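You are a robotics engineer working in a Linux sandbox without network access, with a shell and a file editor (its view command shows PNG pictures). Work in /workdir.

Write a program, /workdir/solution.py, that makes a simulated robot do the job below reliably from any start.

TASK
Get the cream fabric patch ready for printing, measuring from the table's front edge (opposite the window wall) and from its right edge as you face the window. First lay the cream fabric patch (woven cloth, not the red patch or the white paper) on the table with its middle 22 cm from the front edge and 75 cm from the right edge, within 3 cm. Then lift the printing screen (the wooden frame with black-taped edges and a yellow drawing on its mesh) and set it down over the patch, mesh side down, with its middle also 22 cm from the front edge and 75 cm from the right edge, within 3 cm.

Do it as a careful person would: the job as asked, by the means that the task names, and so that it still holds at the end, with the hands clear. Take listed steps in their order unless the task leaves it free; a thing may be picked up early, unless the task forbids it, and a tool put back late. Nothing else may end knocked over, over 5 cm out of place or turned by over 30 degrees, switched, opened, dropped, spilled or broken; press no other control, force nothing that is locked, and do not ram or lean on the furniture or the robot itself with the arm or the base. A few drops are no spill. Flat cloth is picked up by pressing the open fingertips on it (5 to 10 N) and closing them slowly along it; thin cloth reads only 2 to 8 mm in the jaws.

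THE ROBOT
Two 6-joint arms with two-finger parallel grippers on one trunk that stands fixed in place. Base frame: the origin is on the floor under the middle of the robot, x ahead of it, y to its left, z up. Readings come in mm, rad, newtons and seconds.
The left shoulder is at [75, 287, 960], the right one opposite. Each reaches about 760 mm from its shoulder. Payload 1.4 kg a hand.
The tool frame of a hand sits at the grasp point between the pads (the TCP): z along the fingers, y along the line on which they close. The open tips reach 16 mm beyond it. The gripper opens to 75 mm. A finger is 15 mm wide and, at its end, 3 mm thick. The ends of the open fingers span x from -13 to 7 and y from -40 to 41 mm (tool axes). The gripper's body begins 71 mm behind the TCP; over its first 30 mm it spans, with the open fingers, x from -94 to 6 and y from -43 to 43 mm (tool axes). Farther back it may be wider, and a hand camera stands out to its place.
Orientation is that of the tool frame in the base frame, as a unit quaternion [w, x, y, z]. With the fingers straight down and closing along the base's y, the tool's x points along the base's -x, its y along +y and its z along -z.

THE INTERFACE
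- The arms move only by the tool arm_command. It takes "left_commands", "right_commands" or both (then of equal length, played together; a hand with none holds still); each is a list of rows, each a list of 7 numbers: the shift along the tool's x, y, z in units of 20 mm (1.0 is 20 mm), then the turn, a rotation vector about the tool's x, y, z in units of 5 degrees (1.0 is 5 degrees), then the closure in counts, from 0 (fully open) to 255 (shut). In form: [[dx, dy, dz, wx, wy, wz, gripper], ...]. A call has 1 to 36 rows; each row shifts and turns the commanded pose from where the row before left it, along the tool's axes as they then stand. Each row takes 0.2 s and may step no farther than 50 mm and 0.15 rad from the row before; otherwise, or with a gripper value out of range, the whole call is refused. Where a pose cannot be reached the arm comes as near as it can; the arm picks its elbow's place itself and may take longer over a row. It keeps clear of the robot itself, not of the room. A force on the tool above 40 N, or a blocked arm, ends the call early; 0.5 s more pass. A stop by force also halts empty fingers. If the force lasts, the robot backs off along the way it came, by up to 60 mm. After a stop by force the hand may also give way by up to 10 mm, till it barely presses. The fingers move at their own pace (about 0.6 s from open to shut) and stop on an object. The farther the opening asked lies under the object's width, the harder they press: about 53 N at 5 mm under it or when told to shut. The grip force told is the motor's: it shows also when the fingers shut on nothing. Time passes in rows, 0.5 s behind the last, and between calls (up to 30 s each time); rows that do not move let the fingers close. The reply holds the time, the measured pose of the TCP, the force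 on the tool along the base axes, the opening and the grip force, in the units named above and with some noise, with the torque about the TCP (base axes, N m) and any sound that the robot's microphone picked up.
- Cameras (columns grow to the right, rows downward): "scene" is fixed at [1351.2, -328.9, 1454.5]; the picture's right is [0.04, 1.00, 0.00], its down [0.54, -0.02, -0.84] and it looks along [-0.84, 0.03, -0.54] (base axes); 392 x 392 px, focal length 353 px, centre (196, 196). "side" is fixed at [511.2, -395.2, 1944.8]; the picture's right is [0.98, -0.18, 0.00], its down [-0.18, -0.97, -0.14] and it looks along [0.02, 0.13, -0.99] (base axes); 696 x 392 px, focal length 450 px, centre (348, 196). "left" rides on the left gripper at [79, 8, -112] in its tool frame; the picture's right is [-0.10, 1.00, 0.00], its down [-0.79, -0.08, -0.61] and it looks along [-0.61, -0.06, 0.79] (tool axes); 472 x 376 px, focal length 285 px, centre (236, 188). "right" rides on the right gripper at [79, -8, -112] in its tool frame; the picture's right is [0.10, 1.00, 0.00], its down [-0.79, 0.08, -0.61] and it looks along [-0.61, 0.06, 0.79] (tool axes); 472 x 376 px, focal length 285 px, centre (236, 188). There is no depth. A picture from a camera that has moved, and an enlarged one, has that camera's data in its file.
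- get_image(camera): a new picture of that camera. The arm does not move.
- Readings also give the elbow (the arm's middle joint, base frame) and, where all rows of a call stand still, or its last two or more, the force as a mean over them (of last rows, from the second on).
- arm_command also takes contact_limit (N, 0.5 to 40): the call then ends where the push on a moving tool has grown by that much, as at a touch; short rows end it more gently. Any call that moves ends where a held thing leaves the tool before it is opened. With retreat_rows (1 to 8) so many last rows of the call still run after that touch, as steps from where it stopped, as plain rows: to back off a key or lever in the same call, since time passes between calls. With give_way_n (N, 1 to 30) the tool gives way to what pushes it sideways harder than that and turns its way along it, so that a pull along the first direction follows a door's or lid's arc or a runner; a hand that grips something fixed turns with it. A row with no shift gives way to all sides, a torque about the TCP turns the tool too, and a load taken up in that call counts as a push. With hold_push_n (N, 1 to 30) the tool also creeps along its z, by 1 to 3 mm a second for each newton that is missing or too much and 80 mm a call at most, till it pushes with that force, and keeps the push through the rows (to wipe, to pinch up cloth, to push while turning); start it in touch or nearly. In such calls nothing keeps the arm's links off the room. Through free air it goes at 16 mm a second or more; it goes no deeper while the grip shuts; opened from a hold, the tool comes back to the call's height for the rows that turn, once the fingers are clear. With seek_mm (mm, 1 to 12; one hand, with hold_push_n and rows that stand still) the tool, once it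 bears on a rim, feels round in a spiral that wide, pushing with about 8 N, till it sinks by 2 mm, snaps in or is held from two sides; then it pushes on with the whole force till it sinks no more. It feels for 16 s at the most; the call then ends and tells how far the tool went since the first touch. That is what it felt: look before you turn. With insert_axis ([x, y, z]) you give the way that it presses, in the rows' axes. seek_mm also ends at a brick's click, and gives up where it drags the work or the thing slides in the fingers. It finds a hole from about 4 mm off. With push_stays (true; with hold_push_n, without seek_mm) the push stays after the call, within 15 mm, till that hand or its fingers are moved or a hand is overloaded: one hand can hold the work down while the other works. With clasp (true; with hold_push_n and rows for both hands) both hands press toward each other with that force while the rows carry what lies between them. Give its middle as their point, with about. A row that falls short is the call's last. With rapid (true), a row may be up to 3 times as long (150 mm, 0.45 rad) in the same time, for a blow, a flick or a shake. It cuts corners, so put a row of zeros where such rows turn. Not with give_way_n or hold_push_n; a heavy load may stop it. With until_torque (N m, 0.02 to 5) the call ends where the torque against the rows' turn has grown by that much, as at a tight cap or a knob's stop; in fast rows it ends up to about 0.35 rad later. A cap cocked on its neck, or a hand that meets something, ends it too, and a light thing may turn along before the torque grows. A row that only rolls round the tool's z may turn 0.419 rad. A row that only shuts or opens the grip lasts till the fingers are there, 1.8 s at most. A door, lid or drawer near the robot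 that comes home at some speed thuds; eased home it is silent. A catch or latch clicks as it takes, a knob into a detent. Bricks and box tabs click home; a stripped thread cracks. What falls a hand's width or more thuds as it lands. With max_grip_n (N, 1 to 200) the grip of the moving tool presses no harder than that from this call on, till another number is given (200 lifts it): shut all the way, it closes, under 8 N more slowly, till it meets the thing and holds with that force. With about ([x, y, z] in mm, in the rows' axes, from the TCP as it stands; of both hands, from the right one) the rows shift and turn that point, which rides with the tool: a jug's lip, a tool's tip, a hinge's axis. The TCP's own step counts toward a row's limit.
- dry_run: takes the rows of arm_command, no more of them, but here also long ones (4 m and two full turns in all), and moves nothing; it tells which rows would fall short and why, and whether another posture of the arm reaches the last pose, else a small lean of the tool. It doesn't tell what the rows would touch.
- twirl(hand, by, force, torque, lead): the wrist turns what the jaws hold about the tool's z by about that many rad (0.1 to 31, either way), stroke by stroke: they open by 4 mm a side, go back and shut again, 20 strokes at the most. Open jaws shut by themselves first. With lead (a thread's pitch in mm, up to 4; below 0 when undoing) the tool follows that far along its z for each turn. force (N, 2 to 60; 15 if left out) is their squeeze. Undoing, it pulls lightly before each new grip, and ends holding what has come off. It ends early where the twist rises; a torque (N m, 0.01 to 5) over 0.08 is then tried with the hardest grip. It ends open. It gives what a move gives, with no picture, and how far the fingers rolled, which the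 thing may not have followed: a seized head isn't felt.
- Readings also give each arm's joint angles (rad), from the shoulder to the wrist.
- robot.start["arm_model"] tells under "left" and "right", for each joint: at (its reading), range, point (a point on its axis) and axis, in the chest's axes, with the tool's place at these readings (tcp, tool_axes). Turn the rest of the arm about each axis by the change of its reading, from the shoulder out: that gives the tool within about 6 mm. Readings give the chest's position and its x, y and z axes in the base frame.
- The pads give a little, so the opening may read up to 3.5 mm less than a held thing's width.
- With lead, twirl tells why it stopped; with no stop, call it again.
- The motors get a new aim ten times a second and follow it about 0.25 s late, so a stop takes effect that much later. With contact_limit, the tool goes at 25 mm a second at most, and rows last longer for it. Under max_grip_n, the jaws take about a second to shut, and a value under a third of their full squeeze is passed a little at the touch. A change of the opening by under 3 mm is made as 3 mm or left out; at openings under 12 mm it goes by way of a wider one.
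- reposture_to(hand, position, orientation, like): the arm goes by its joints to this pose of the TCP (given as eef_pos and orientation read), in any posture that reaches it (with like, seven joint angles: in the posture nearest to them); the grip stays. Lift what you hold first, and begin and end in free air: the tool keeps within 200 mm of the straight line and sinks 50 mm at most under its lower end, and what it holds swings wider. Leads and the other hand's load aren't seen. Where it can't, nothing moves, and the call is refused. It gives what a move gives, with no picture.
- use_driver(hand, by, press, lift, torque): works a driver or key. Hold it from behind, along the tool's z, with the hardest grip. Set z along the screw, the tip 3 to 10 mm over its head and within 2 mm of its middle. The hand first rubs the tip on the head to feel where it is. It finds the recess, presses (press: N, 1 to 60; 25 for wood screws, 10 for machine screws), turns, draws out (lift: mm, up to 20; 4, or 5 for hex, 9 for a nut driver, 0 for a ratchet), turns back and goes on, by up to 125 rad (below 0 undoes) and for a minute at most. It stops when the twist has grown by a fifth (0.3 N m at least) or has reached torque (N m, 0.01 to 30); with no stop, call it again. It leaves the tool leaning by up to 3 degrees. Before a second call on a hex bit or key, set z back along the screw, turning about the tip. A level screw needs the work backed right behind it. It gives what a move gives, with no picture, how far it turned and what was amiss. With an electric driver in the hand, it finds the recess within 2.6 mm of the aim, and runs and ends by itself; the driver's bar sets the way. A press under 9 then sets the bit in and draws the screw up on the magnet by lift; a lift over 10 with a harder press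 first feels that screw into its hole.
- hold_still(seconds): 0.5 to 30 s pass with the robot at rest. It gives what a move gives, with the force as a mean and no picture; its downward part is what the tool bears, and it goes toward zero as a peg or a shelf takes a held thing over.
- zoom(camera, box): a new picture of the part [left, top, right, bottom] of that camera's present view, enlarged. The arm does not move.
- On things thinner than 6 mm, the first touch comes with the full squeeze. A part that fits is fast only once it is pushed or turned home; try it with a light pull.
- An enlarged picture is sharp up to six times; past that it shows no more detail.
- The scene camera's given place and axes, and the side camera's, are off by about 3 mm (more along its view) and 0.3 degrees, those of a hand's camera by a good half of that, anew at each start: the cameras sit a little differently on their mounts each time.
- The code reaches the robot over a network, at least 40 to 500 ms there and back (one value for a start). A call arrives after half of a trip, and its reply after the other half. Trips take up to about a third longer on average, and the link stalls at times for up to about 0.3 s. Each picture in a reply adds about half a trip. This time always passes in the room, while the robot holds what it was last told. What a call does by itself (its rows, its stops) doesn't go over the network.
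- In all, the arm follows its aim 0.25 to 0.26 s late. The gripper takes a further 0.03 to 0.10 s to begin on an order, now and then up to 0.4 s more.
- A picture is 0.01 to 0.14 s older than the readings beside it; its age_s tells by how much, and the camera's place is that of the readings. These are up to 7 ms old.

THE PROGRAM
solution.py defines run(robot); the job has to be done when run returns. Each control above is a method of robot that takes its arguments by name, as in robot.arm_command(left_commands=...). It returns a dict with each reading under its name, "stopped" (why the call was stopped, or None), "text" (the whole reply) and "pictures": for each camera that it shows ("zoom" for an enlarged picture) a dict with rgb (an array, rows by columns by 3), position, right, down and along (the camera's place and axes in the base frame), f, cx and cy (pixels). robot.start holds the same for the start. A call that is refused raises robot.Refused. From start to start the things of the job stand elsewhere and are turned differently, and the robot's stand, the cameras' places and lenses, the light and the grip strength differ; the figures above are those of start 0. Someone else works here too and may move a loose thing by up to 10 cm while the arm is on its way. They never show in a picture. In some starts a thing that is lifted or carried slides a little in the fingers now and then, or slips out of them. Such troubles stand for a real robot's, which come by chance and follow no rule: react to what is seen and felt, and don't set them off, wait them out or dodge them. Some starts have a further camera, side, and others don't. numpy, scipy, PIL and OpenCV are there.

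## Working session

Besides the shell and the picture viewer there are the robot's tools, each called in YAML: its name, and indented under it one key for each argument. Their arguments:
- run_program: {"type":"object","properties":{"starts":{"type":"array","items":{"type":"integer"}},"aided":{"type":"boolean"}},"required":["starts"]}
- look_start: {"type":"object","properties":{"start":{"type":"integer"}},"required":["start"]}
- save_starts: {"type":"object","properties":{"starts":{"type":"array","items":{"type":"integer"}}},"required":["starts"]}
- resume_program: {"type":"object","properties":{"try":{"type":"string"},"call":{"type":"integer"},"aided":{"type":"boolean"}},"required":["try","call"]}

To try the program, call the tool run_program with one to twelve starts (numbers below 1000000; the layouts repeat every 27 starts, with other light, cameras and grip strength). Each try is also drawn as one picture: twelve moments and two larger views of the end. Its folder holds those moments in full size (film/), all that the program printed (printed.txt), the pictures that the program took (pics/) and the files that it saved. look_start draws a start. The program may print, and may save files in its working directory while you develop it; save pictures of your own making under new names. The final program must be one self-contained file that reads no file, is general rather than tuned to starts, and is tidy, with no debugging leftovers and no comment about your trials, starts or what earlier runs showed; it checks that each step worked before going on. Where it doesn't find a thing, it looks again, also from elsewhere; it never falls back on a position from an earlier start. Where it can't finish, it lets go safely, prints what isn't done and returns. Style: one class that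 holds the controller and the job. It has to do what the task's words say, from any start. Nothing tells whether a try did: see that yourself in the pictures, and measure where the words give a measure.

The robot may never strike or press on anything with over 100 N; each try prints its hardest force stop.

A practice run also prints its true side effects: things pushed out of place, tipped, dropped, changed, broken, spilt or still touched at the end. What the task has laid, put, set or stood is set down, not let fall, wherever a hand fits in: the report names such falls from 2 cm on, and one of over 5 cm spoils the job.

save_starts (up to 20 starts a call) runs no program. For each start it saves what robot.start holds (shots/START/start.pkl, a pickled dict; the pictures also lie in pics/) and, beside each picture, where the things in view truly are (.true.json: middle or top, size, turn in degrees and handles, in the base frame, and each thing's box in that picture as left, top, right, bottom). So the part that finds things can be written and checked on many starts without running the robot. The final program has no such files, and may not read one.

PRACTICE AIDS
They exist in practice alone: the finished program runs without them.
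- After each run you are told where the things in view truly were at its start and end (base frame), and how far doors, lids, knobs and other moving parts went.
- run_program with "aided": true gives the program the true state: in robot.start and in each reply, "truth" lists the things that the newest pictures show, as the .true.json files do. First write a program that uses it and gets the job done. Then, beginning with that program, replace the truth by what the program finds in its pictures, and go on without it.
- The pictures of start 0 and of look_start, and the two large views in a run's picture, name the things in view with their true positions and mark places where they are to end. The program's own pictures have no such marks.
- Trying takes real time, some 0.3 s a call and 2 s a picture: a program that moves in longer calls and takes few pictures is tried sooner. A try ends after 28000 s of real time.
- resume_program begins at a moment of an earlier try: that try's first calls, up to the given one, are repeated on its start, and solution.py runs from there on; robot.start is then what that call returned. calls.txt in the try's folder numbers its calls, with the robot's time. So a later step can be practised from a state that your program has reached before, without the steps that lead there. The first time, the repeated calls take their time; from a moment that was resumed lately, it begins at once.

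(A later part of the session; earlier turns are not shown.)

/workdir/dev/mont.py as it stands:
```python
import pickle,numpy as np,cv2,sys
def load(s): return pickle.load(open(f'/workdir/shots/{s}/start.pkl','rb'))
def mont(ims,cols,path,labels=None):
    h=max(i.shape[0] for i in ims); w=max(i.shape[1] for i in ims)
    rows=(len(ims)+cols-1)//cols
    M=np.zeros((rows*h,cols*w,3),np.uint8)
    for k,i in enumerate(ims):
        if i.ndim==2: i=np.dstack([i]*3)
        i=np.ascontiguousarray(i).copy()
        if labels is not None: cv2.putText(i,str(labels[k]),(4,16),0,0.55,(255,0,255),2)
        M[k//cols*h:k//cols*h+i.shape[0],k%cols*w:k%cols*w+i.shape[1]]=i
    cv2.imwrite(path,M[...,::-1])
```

View /workdir/dev/v/scene0.png

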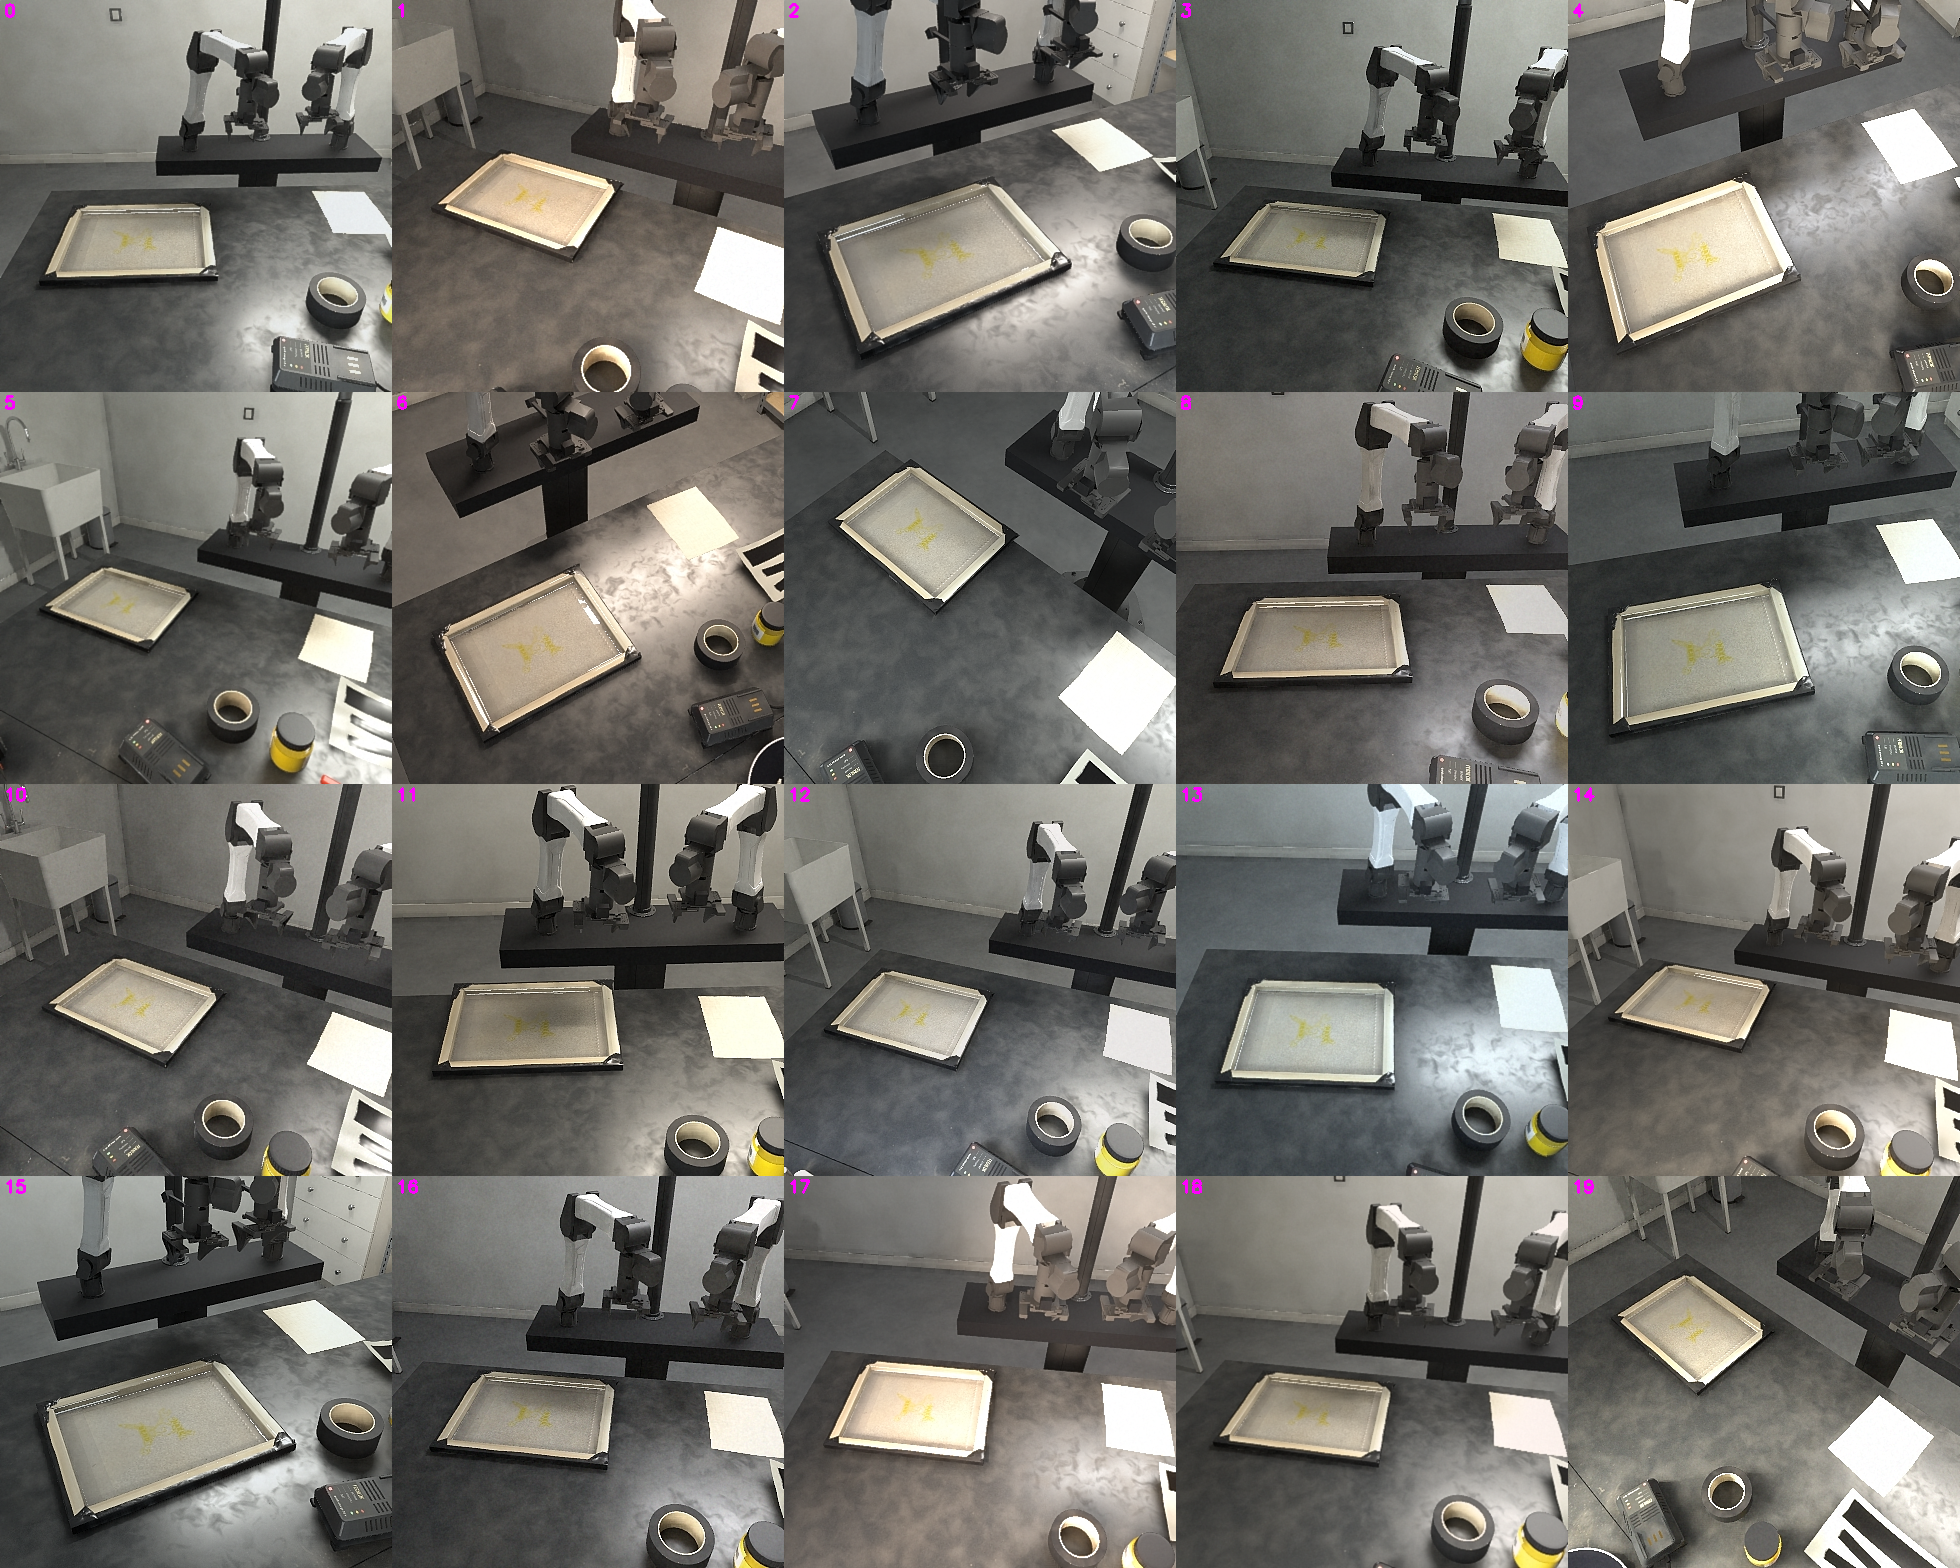

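View /workdir/dev/v/side0.png

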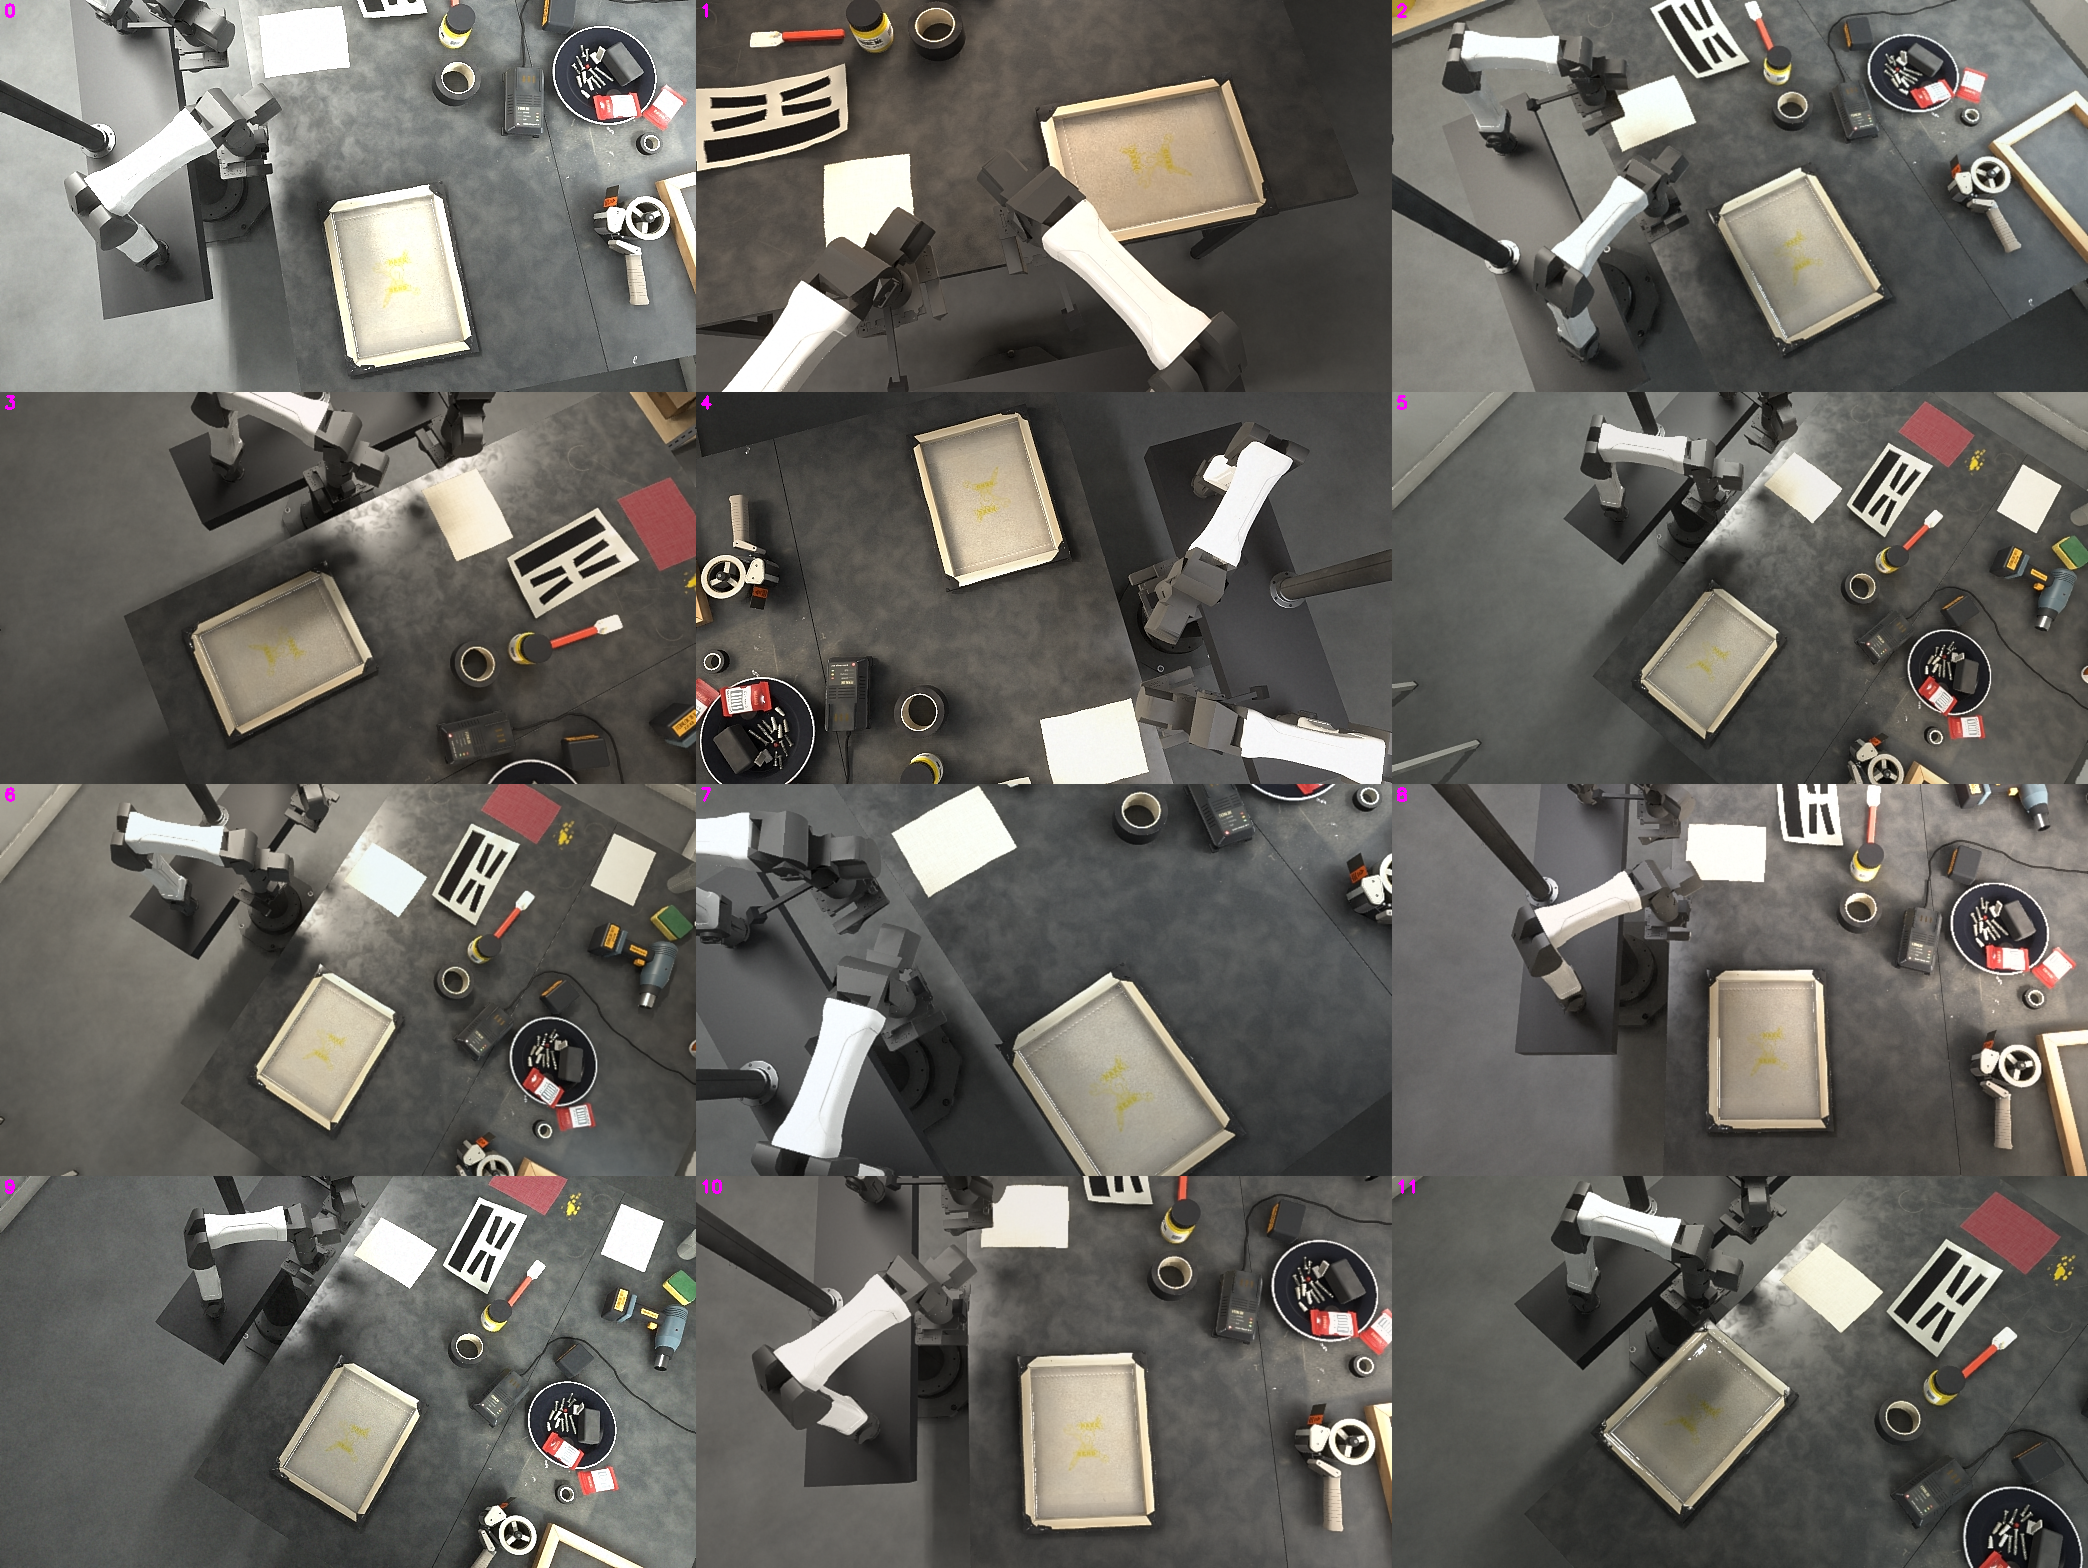

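```bash
cd /workdir; cat > solution.py <<'E'
import numpy as np, pickle, time
from scipy.spatial.transform import Rotation as Rot
def show(r,tag):
    print('==',tag, 'stopped',r['stopped'], 'pics',{k:v['rgb'].shape for k,v in r.get('pictures',{}).items()}, [k for k in r if not k.startswith(('left','right'))])
    print(r['text'])
def run(robot):
    print([a for a in dir(robot) if not a.startswith('_')])
    r=robot.zoom(camera='side',box=[310,175,490,385]); show(r,'zoom')
    print({k:v for k,v in r['pictures']['zoom'].items() if k!='rgb'})
    r=robot.zoom(camera='scene',box=[150,230,230,300]); show(r,'zoom')
    print({k:v for k,v in r['pictures']['zoom'].items() if k!='rgb'})
    r=robot.zoom(camera='scene',box=[0,150,230,300]); show(r,'zoom')
    r=robot.zoom(camera='side',box=[250,0,360,90])
    r=robot.get_image(camera='scene'); show(r,'img')
    r=robot.arm_command(left_commands=[[0,0,0,0,0,0,0]]); show(r,'still')
    r=robot.arm_command(left_commands=[[0,0,0,0,0,0,0]]); show(r,'still')
    r=robot.arm_command(left_commands=[[-1,0,0,0,0,0,0]]*5); show(r,'fwd100')
    r=robot.arm_command(left_commands=[[0,0,0,0,0,0,0]]); show(r,'still')
    r=robot.arm_command(left_commands=[[0,0,-1,0,0,0,0]]*5); show(r,'up100')
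    r=robot.arm_command(left_commands=[[0,0,1,0,0,0,0]]*5); show(r,'down100')
    r=robot.arm_command(left_commands=[[1,0,0,0,0,0,0]]*5); show(r,'back100')
    r=robot.dry_run(left_commands=[[-20,0,5,0,0,0,0]]); show(r,'dry')
    r=robot.hold_still(seconds=0.5); show(r,'hold')
E
```

```text
(no output)
```

run_program:
  starts: [0]
  aided: true

```text
start 0: the program ran to its end; ended at 15 s after 14 calls; force stops 0; side effects: none; picture: runs/003_start0/film.png
truly, at the start (base frame, mm): fabric patch middle [501.0, 171.0, 851.0], its own corners [[387.0, 90.0, 851.0], [605.0, 79.0, 851.0], [614.0, 249.0, 851.0], [396.0, 259.0, 851.0]], 100% lying open; work table middle [1015.0, 4.0, 425.0], turned -90.0 degrees; printing screen middle [618.0, -456.0, 859.0], turned -90.0 degrees
truly, at the end (base frame, mm): fabric patch middle [501.0, 171.0, 851.0], its own corners [[387.0, 90.0, 851.0], [605.0, 79.0, 851.0], [614.0, 249.0, 851.0], [396.0, 259.0, 851.0]], 100% lying open; work table middle [1015.0, 4.0, 425.0], turned -90.0 degrees; printing screen middle [618.0, -456.0, 859.0], turned -90.0 degrees
ght_eef_pos: [304.8, -136.0, 1010.5]
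right_orientation: [0.003, -0.002, 1.0, 0.001]
right_contact_force: [0.4, -0.5, 1.6]
right_moment: [-0.04, 0.02, -0.03]
right_grip_width: 74.9
right_grip_force: 0.0
right_joint angles: [0.517, 0.234, 0.0, 1.442, 1.461, 1.571, 0.513]
right_elbow: [129.9, -259.8, 1217.0]
left joints allow a turn about the tool's z of: [2.618, -1.571]
chest position: [-0.0, 0.0, 959.9]
chest axes: [[1.0, 0.0, 0.0], [0.0, 1.0, 0.0], [0.0, 0.0, 1.0]]
== back100 stopped None pics {} ['stopped', 'text', 'clock', 'chest position', 'chest axes', 'truth', 'pictures']
clock: 13.1
left_eef_pos: [246.3, 101.6, 909.2]
left_orientation: [-0.001, 0.001, 1.0, -0.003]
left_contact_force: [3.9, -3.0, 1.1]
left_moment: [0.05, 0.08, -0.05]
left_grip_width: 74.9
left_grip_force: 0.0
left_joint angles: [0.707, 0.157, 0.0, 1.941, 1.04, 1.564, 0.705]
left_elbow: [106.2, 260.0, 1221.2]
right_eef_pos: [304.8, -136.0, 1010.5]
right_orientation: [0.003, -0.002, 1.0, 0.001]
right_contact_force: [-0.5, -0.4, 1.2]
right_moment: [-0.03, 0.02, 0.01]
right_grip_width: 74.9
right_grip_force: 0.1
right_joint angles: [0.517, 0.234, 0.0, 1.442, 1.461, 1.571, 0.513]
right_elbow: [129.9, -259.8, 1217.0]
left joints allow a turn about the tool's z of: [2.967, -1.222]
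chest position: [-0.0, 0.0, 959.9]
chest axes: [[1.0, 0.0, 0.0], [0.0, 1.0, 0.0], [0.0, 0.0, 1.0]]
== dry stopped None pics {} ['stopped', 'text', 'truth', 'pictures']
left hand would fall short: row 1 (row 1: joint 4 at its end (1 is at the shoulder); short by 150.0 mm and 0.0 rad; no clear posture reaches the last pose from here)
== hold stopped None pics {} ['stopped', 'text', 'clock', 'chest position', 'chest axes', 'truth', 'pictures']
clock: 14.9
left_eef_pos: [246.1, 101.7, 909.1]
left_orientation: [-0.001, 0.001, 1.0, -0.003]
left_contact_force: [2.3, -2.0, 0.7]
left_mean force: [3.06, -1.92, 0.6]
left_moment: [0.04, 0.07, -0.05]
left_grip_width: 74.9
left_grip_force: 0.1
left_joint angles: [0.707, 0.157, 0.0, 1.941, 1.04, 1.564, 0.705]
left_elbow: [106.2, 260.0, 1221.2]
right_eef_pos: [304.8, -136.0, 1010.5]
right_orientation: [0.003, -0.002, 1.0, 0.001]
right_contact_force: [-0.3, 0.9, 0.0]
right_mean force: [0.0, 0.17, -0.04]
right_moment: [0.01, 0.01, -0.03]
right_grip_width: 74.9
right_grip_force: 0.0
right_joint angles: [0.517, 0.234, 0.0, 1.442, 1.461, 1.571, 0.513]
right_elbow: [129.9, -259.8, 1217.0]
chest position: [-0.0, 0.0, 959.9]
chest axes: [[1.0, 0.0, 0.0], [0.0, 1.0, 0.0], [0.0, 0.0, 1.0]]
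```

```bash
cd /workdir; ls runs/003_start0 runs/003_start0/pics; cat runs/003_start0/calls.txt; grep -v -E "^right_|chest|grip_" runs/003_start0/printed.txt | cut -c1-400
```

```text
runs/003_start0:
calls.txt
film
film.png
pics
printed.txt
solution.py

runs/003_start0/pics:
000_left.json
000_left.png
000_right.json
000_right.png
000_scene.json
000_scene.png
000_side.json
000_side.png
001_zoom.json
001_zoom.png
002_zoom.json
002_zoom.png
003_zoom.json
003_zoom.png
004_zoom.json
004_zoom.png
005_scene.json
005_scene.png
1 0.3 s zoom
2 0.8 s zoom
3 1.4 s zoom
4 2.0 s zoom
5 2.6 s get_image
6 3.9 s arm_command
7 5.1 s arm_command
8 7.0 s arm_command
9 8.2 s arm_command
10 9.3 s arm_command
11 11.2 s arm_command
12 13.1 s arm_command
13 13.6 s dry_run
14 14.9 s hold_still
['Refused', 'start']
== zoom stopped None pics {'zoom': (392, 696, 3)} ['stopped', 'text', '1.87 times; it has an f, cx and cy of its own', 'truth', 'pictures']
1.87 times; it has an f, cx and cy of its own
{'position': array([ 511.2, -395.2, 1944.8]), 'right': array([ 0.9839, -0.1789,  0.    ]), 'down': array([-0.1772, -0.9748, -0.1355]), 'along': array([ 0.0242,  0.1333, -0.9908]), 'f': 839.9, 'cx': 250.9, 'cy': 39.2, 'age_s': 0.134}
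== zoom stopped None pics {'zoom': (392, 392, 3)} ['stopped', 'text', '4.90 times; it has an f, cx and cy of its own', 'truth', 'pictures']
4.90 times; it has an f, cx and cy of its own
{'position': array([1351.2, -328.9, 1454.5]), 'right': array([0.0371, 0.9993, 0.    ]), 'down': array([ 0.5357, -0.0199, -0.8442]), 'along': array([-0.8436,  0.0313, -0.5361]), 'f': 1730.8, 'cx': 225.4, 'cy': -142.1, 'age_s': 0.117}
== zoom stopped None pics {'zoom': (392, 392, 3)} ['stopped', 'text', '1.70 times; it has an f, cx and cy of its own', 'truth', 'pictures']
1.70 times; it has an f, cx and cy of its own
== img stopped None pics {'scene': (392, 392, 3)} ['stopped', 'text', 'taken', 'truth', 'pictures']
taken
clock: 3.9
left_eef_pos: [252.8, 102.2, 1010.6]
left_orientation: [0.0, 0.0, 1.0, -0.004]
left_contact_force: [0.1, 0.3, -0.9]
left_mean force: [0.06, 0.07, 0.04]
left_moment: [0.04, -0.01, -0.01]
left_joint angles: [0.693, 0.14, 0.0, 1.553, 1.442, 1.564, 0.691]
left_elbow: [104.1, 263.9, 1221.1]
left joints allow a turn about the tool's z of: [2.967, -1.396]
clock: 5.1
left_eef_pos: [252.8, 102.2, 1010.6]
left_orientation: [0.0, 0.0, 1.0, -0.004]
left_contact_force: [-0.5, 0.1, -0.5]
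left_mean force: [0.14, 0.51, 0.2]
left_moment: [0.0, -0.01, 0.01]
left_joint angles: [0.693, 0.14, 0.0, 1.553, 1.442, 1.564, 0.691]
left_elbow: [104.1, 263.9, 1221.1]
left joints allow a turn about the tool's z of: [2.967, -1.396]
clock: 7.0
left_eef_pos: [345.0, 101.9, 1010.5]
left_orientation: [0.004, 0.0, 1.0, -0.005]
left_contact_force: [-8.6, 3.8, -4.6]
left_moment: [0.01, -0.03, 0.06]
left_joint angles: [0.539, 0.45, 0.0, 1.148, 1.532, 1.566, 0.539]
left_elbow: [176.1, 231.1, 1197.9]
left hand out of reach, approached as far as the arm can: row 5 (row 5: joint 4 at its end (1 is at the shoulder); short by 7.0 mm and 0.0 rad)
left joints allow a turn about the tool's z of: [0.349, -1.571]
clock: 8.2
left_eef_pos: [345.5, 101.6, 1010.7]
left_orientation: [0.004, 0.0, 1.0, -0.005]
left_contact_force: [-4.8, 2.4, -2.0]
left_mean force: [-4.72, 1.97, -2.55]
left_moment: [0.02, -0.03, -0.01]
left_joint angles: [0.539, 0.45, 0.0, 1.147, 1.532, 1.566, 0.539]
left_elbow: [176.1, 231.1, 1197.9]
left joints allow a turn about the tool's z of: [0.349, -1.571]
clock: 9.3
left_eef_pos: [345.6, 101.6, 1010.7]
left_orientation: [0.005, 0.0, 1.0, -0.006]
left_contact_force: [0.5, -1.0, 1.4]
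left_moment: [0.03, 0.01, 0.03]
left_joint angles: [0.539, 0.45, 0.0, 1.145, 1.531, 1.566, 0.541]
left_elbow: [176.1, 231.1, 1197.9]
left hand out of reach, approached as far as the arm can: row 1 (row 1: joint 4 at its end (1 is at the shoulder); short by 19.0 mm and 0.0 rad)
left joints allow a turn about the tool's z of: [0.349, -1.571]
clock: 11.2
left_eef_pos: [346.5, 100.9, 913.0]
left_orientation: [0.005, -0.001, 1.0, -0.006]
left_contact_force: [3.4, -1.6, 1.0]
left_moment: [0.02, 0.05, 0.02]
left_joint angles: [0.539, 0.445, 0.0, 1.543, 1.138, 1.566, 0.543]
left_elbow: [175.1, 230.9, 1197.8]
left joints allow a turn about the tool's z of: [2.618, -1.571]
clock: 13.1
left_eef_pos: [246.3, 101.6, 909.2]
left_orientation: [-0.001, 0.001, 1.0, -0.003]
left_contact_force: [3.9, -3.0, 1.1]
left_moment: [0.05, 0.08, -0.05]
left_joint angles: [0.707, 0.157, 0.0, 1.941, 1.04, 1.564, 0.705]
left_elbow: [106.2, 260.0, 1221.2]
left joints allow a turn about the tool's z of: [2.967, -1.222]
== dry stopped None pics {} ['stopped', 'text', 'truth', 'pictures']
left hand would fall short: row 1 (row 1: joint 4 at its end (1 is at the shoulder); short by 150.0 mm and 0.0 rad; no clear posture reaches the last pose from here)
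clock: 14.9
left_eef_pos: [246.1, 101.7, 909.1]
left_orientation: [-0.001, 0.001, 1.0, -0.003]
left_contact_force: [2.3, -2.0, 0.7]
left_mean force: [3.06, -1.92, 0.6]
left_moment: [0.04, 0.07, -0.05]
left_joint angles: [0.707, 0.157, 0.0, 1.941, 1.04, 1.564, 0.705]
left_elbow: [106.2, 260.0, 1221.2]
```

```bash
cd /workdir; python3 -c "
import sys; sys.path.insert(0,'dev')
from mont import *
L=lambda p: cv2.imread('runs/003_start0/pics/'+p)[...,::-1]
mont([L('001_zoom.png'),L('002_zoom.png'),L('004_zoom.png'),L('003_zoom.png')],2,'dev/v/a.png')
"
```

```text
(no output)
```

View /workdir/dev/v/a.png

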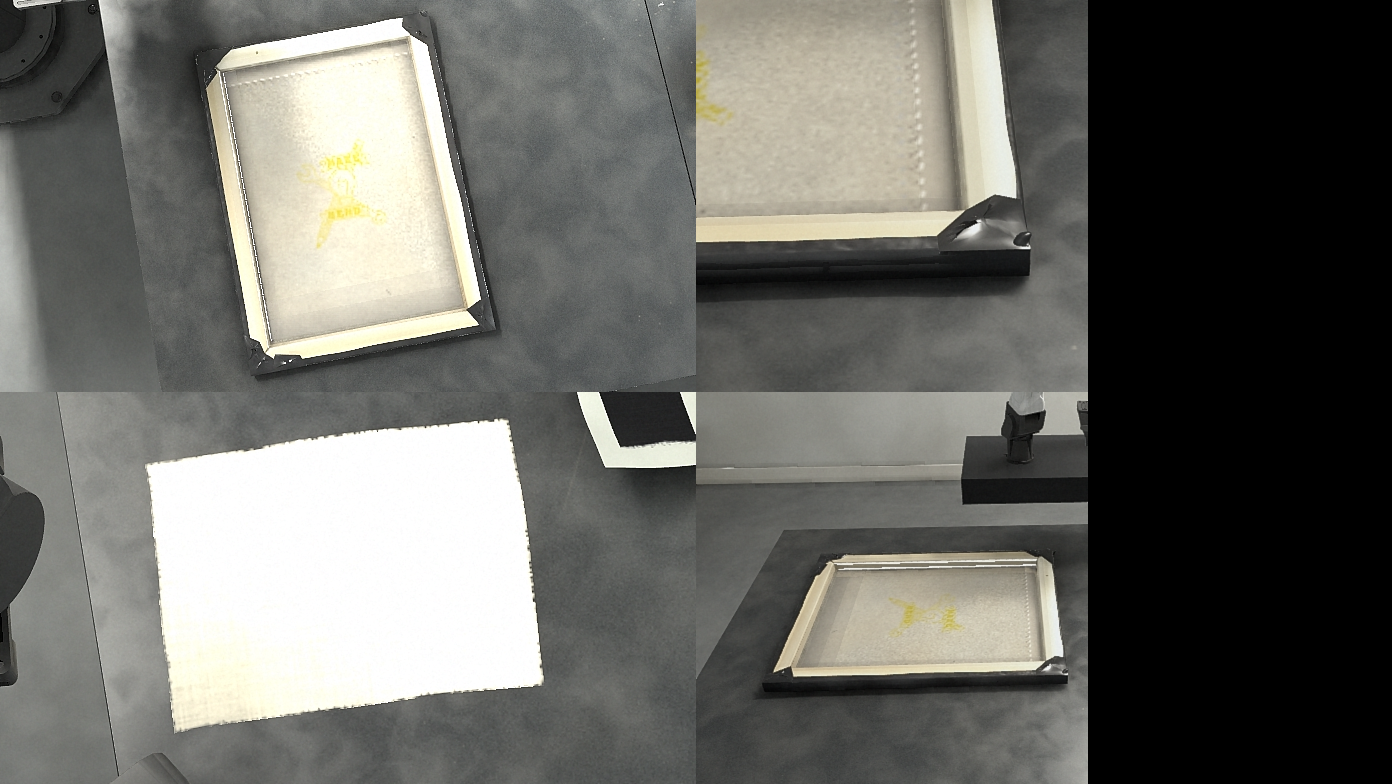

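View /workdir/runs/003_start0/film.png

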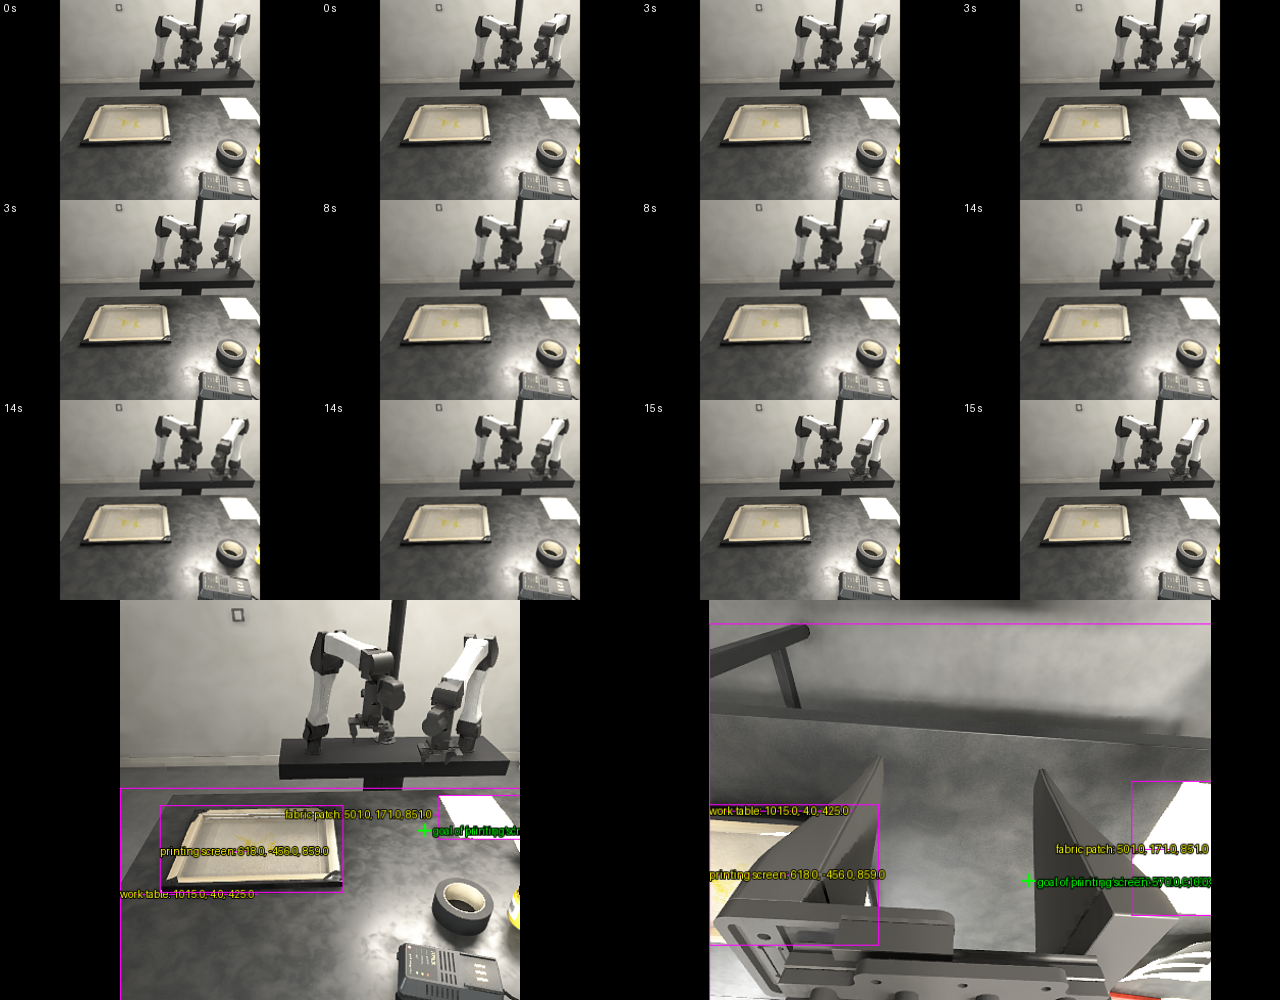

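```bash
cd /workdir; cat > dev/geo.py <<'E'
import numpy as np, cv2, json, pickle, glob
def pic(path):
    j=json.load(open(path[:-4]+'.json'))
    p={k:(np.array(v,float) if isinstance(v,list) else v) for k,v in j.items()}
    p['rgb']=np.ascontiguousarray(cv2.imread(path)[...,::-1]); return p
def proj(p,P):
    d=np.asarray(P,float)-p['position']
    z=d@p['along']
    return np.stack([p['cx']+p['f']*(d@p['right'])/z,p['cy']+p['f']*(d@p['down'])/z],-1)
def rect(p,x0,x1,y0,y1,z,res=1.0):
    # rows: x descending, cols: y descending (as seen by robot)
    xs=np.arange(x1,x0,-res); ys=np.arange(y1,y0,-res)
    X,Y=np.meshgrid(xs,ys,indexing='ij')
    uv=proj(p,np.stack([X,Y,np.full_like(X,z)],-1)).astype(np.float32)-0.5
    return cv2.remap(p['rgb'],uv[...,0],uv[...,1],cv2.INTER_CUBIC)
def truth(s):
    T={}
    for f in glob.glob(f'/workdir/shots/{s}/pics/*.true.json'):
        for t in json.load(open(f))['things']: T[t['name']]=t
    return T
E
python3 -c "
import sys; sys.path.insert(0,'dev')
from mont import *
from geo import *
ims=[]
for n in ['001','003']:
    p=pic(f'runs/003_start0/pics/{n}_zoom.png')
    r=rect(p,618-200,618+200,-456-250,-456+250,868,0.5)
    cv2.rectangle(r,(500-406,400-308),(500+406,400+308),(255,0,0),1)
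    cv2.rectangle(r,(500-406+60,400-308+60),(500+406-60,400+308-60),(0,255,0),1)
    ims.append(r)
mont(ims,2,'dev/v/a.png')
ims=[]
for s in [3,5,6,9]:
    p=load(s)['pictures']['side']; T=truth(s); c=T['work table']['centre']
    r=rect(p,c[0]-665-100,c[0]+100,c[1]-866,c[1]+866,850,2)
    g=(433+int((766-750)/2),int((100+665-220)/2))
    cv2.rectangle(r,(g[0]-101,g[1]-77),(g[0]+101,g[1]+77),(255,0,0),1)
    cv2.rectangle(r,(50,-5),(866-50,int((100+665)/2)),(0,255,0),1)
    ims.append(r)
mont(ims,2,'dev/v/b.png')
"
```

```text
(no output)
```

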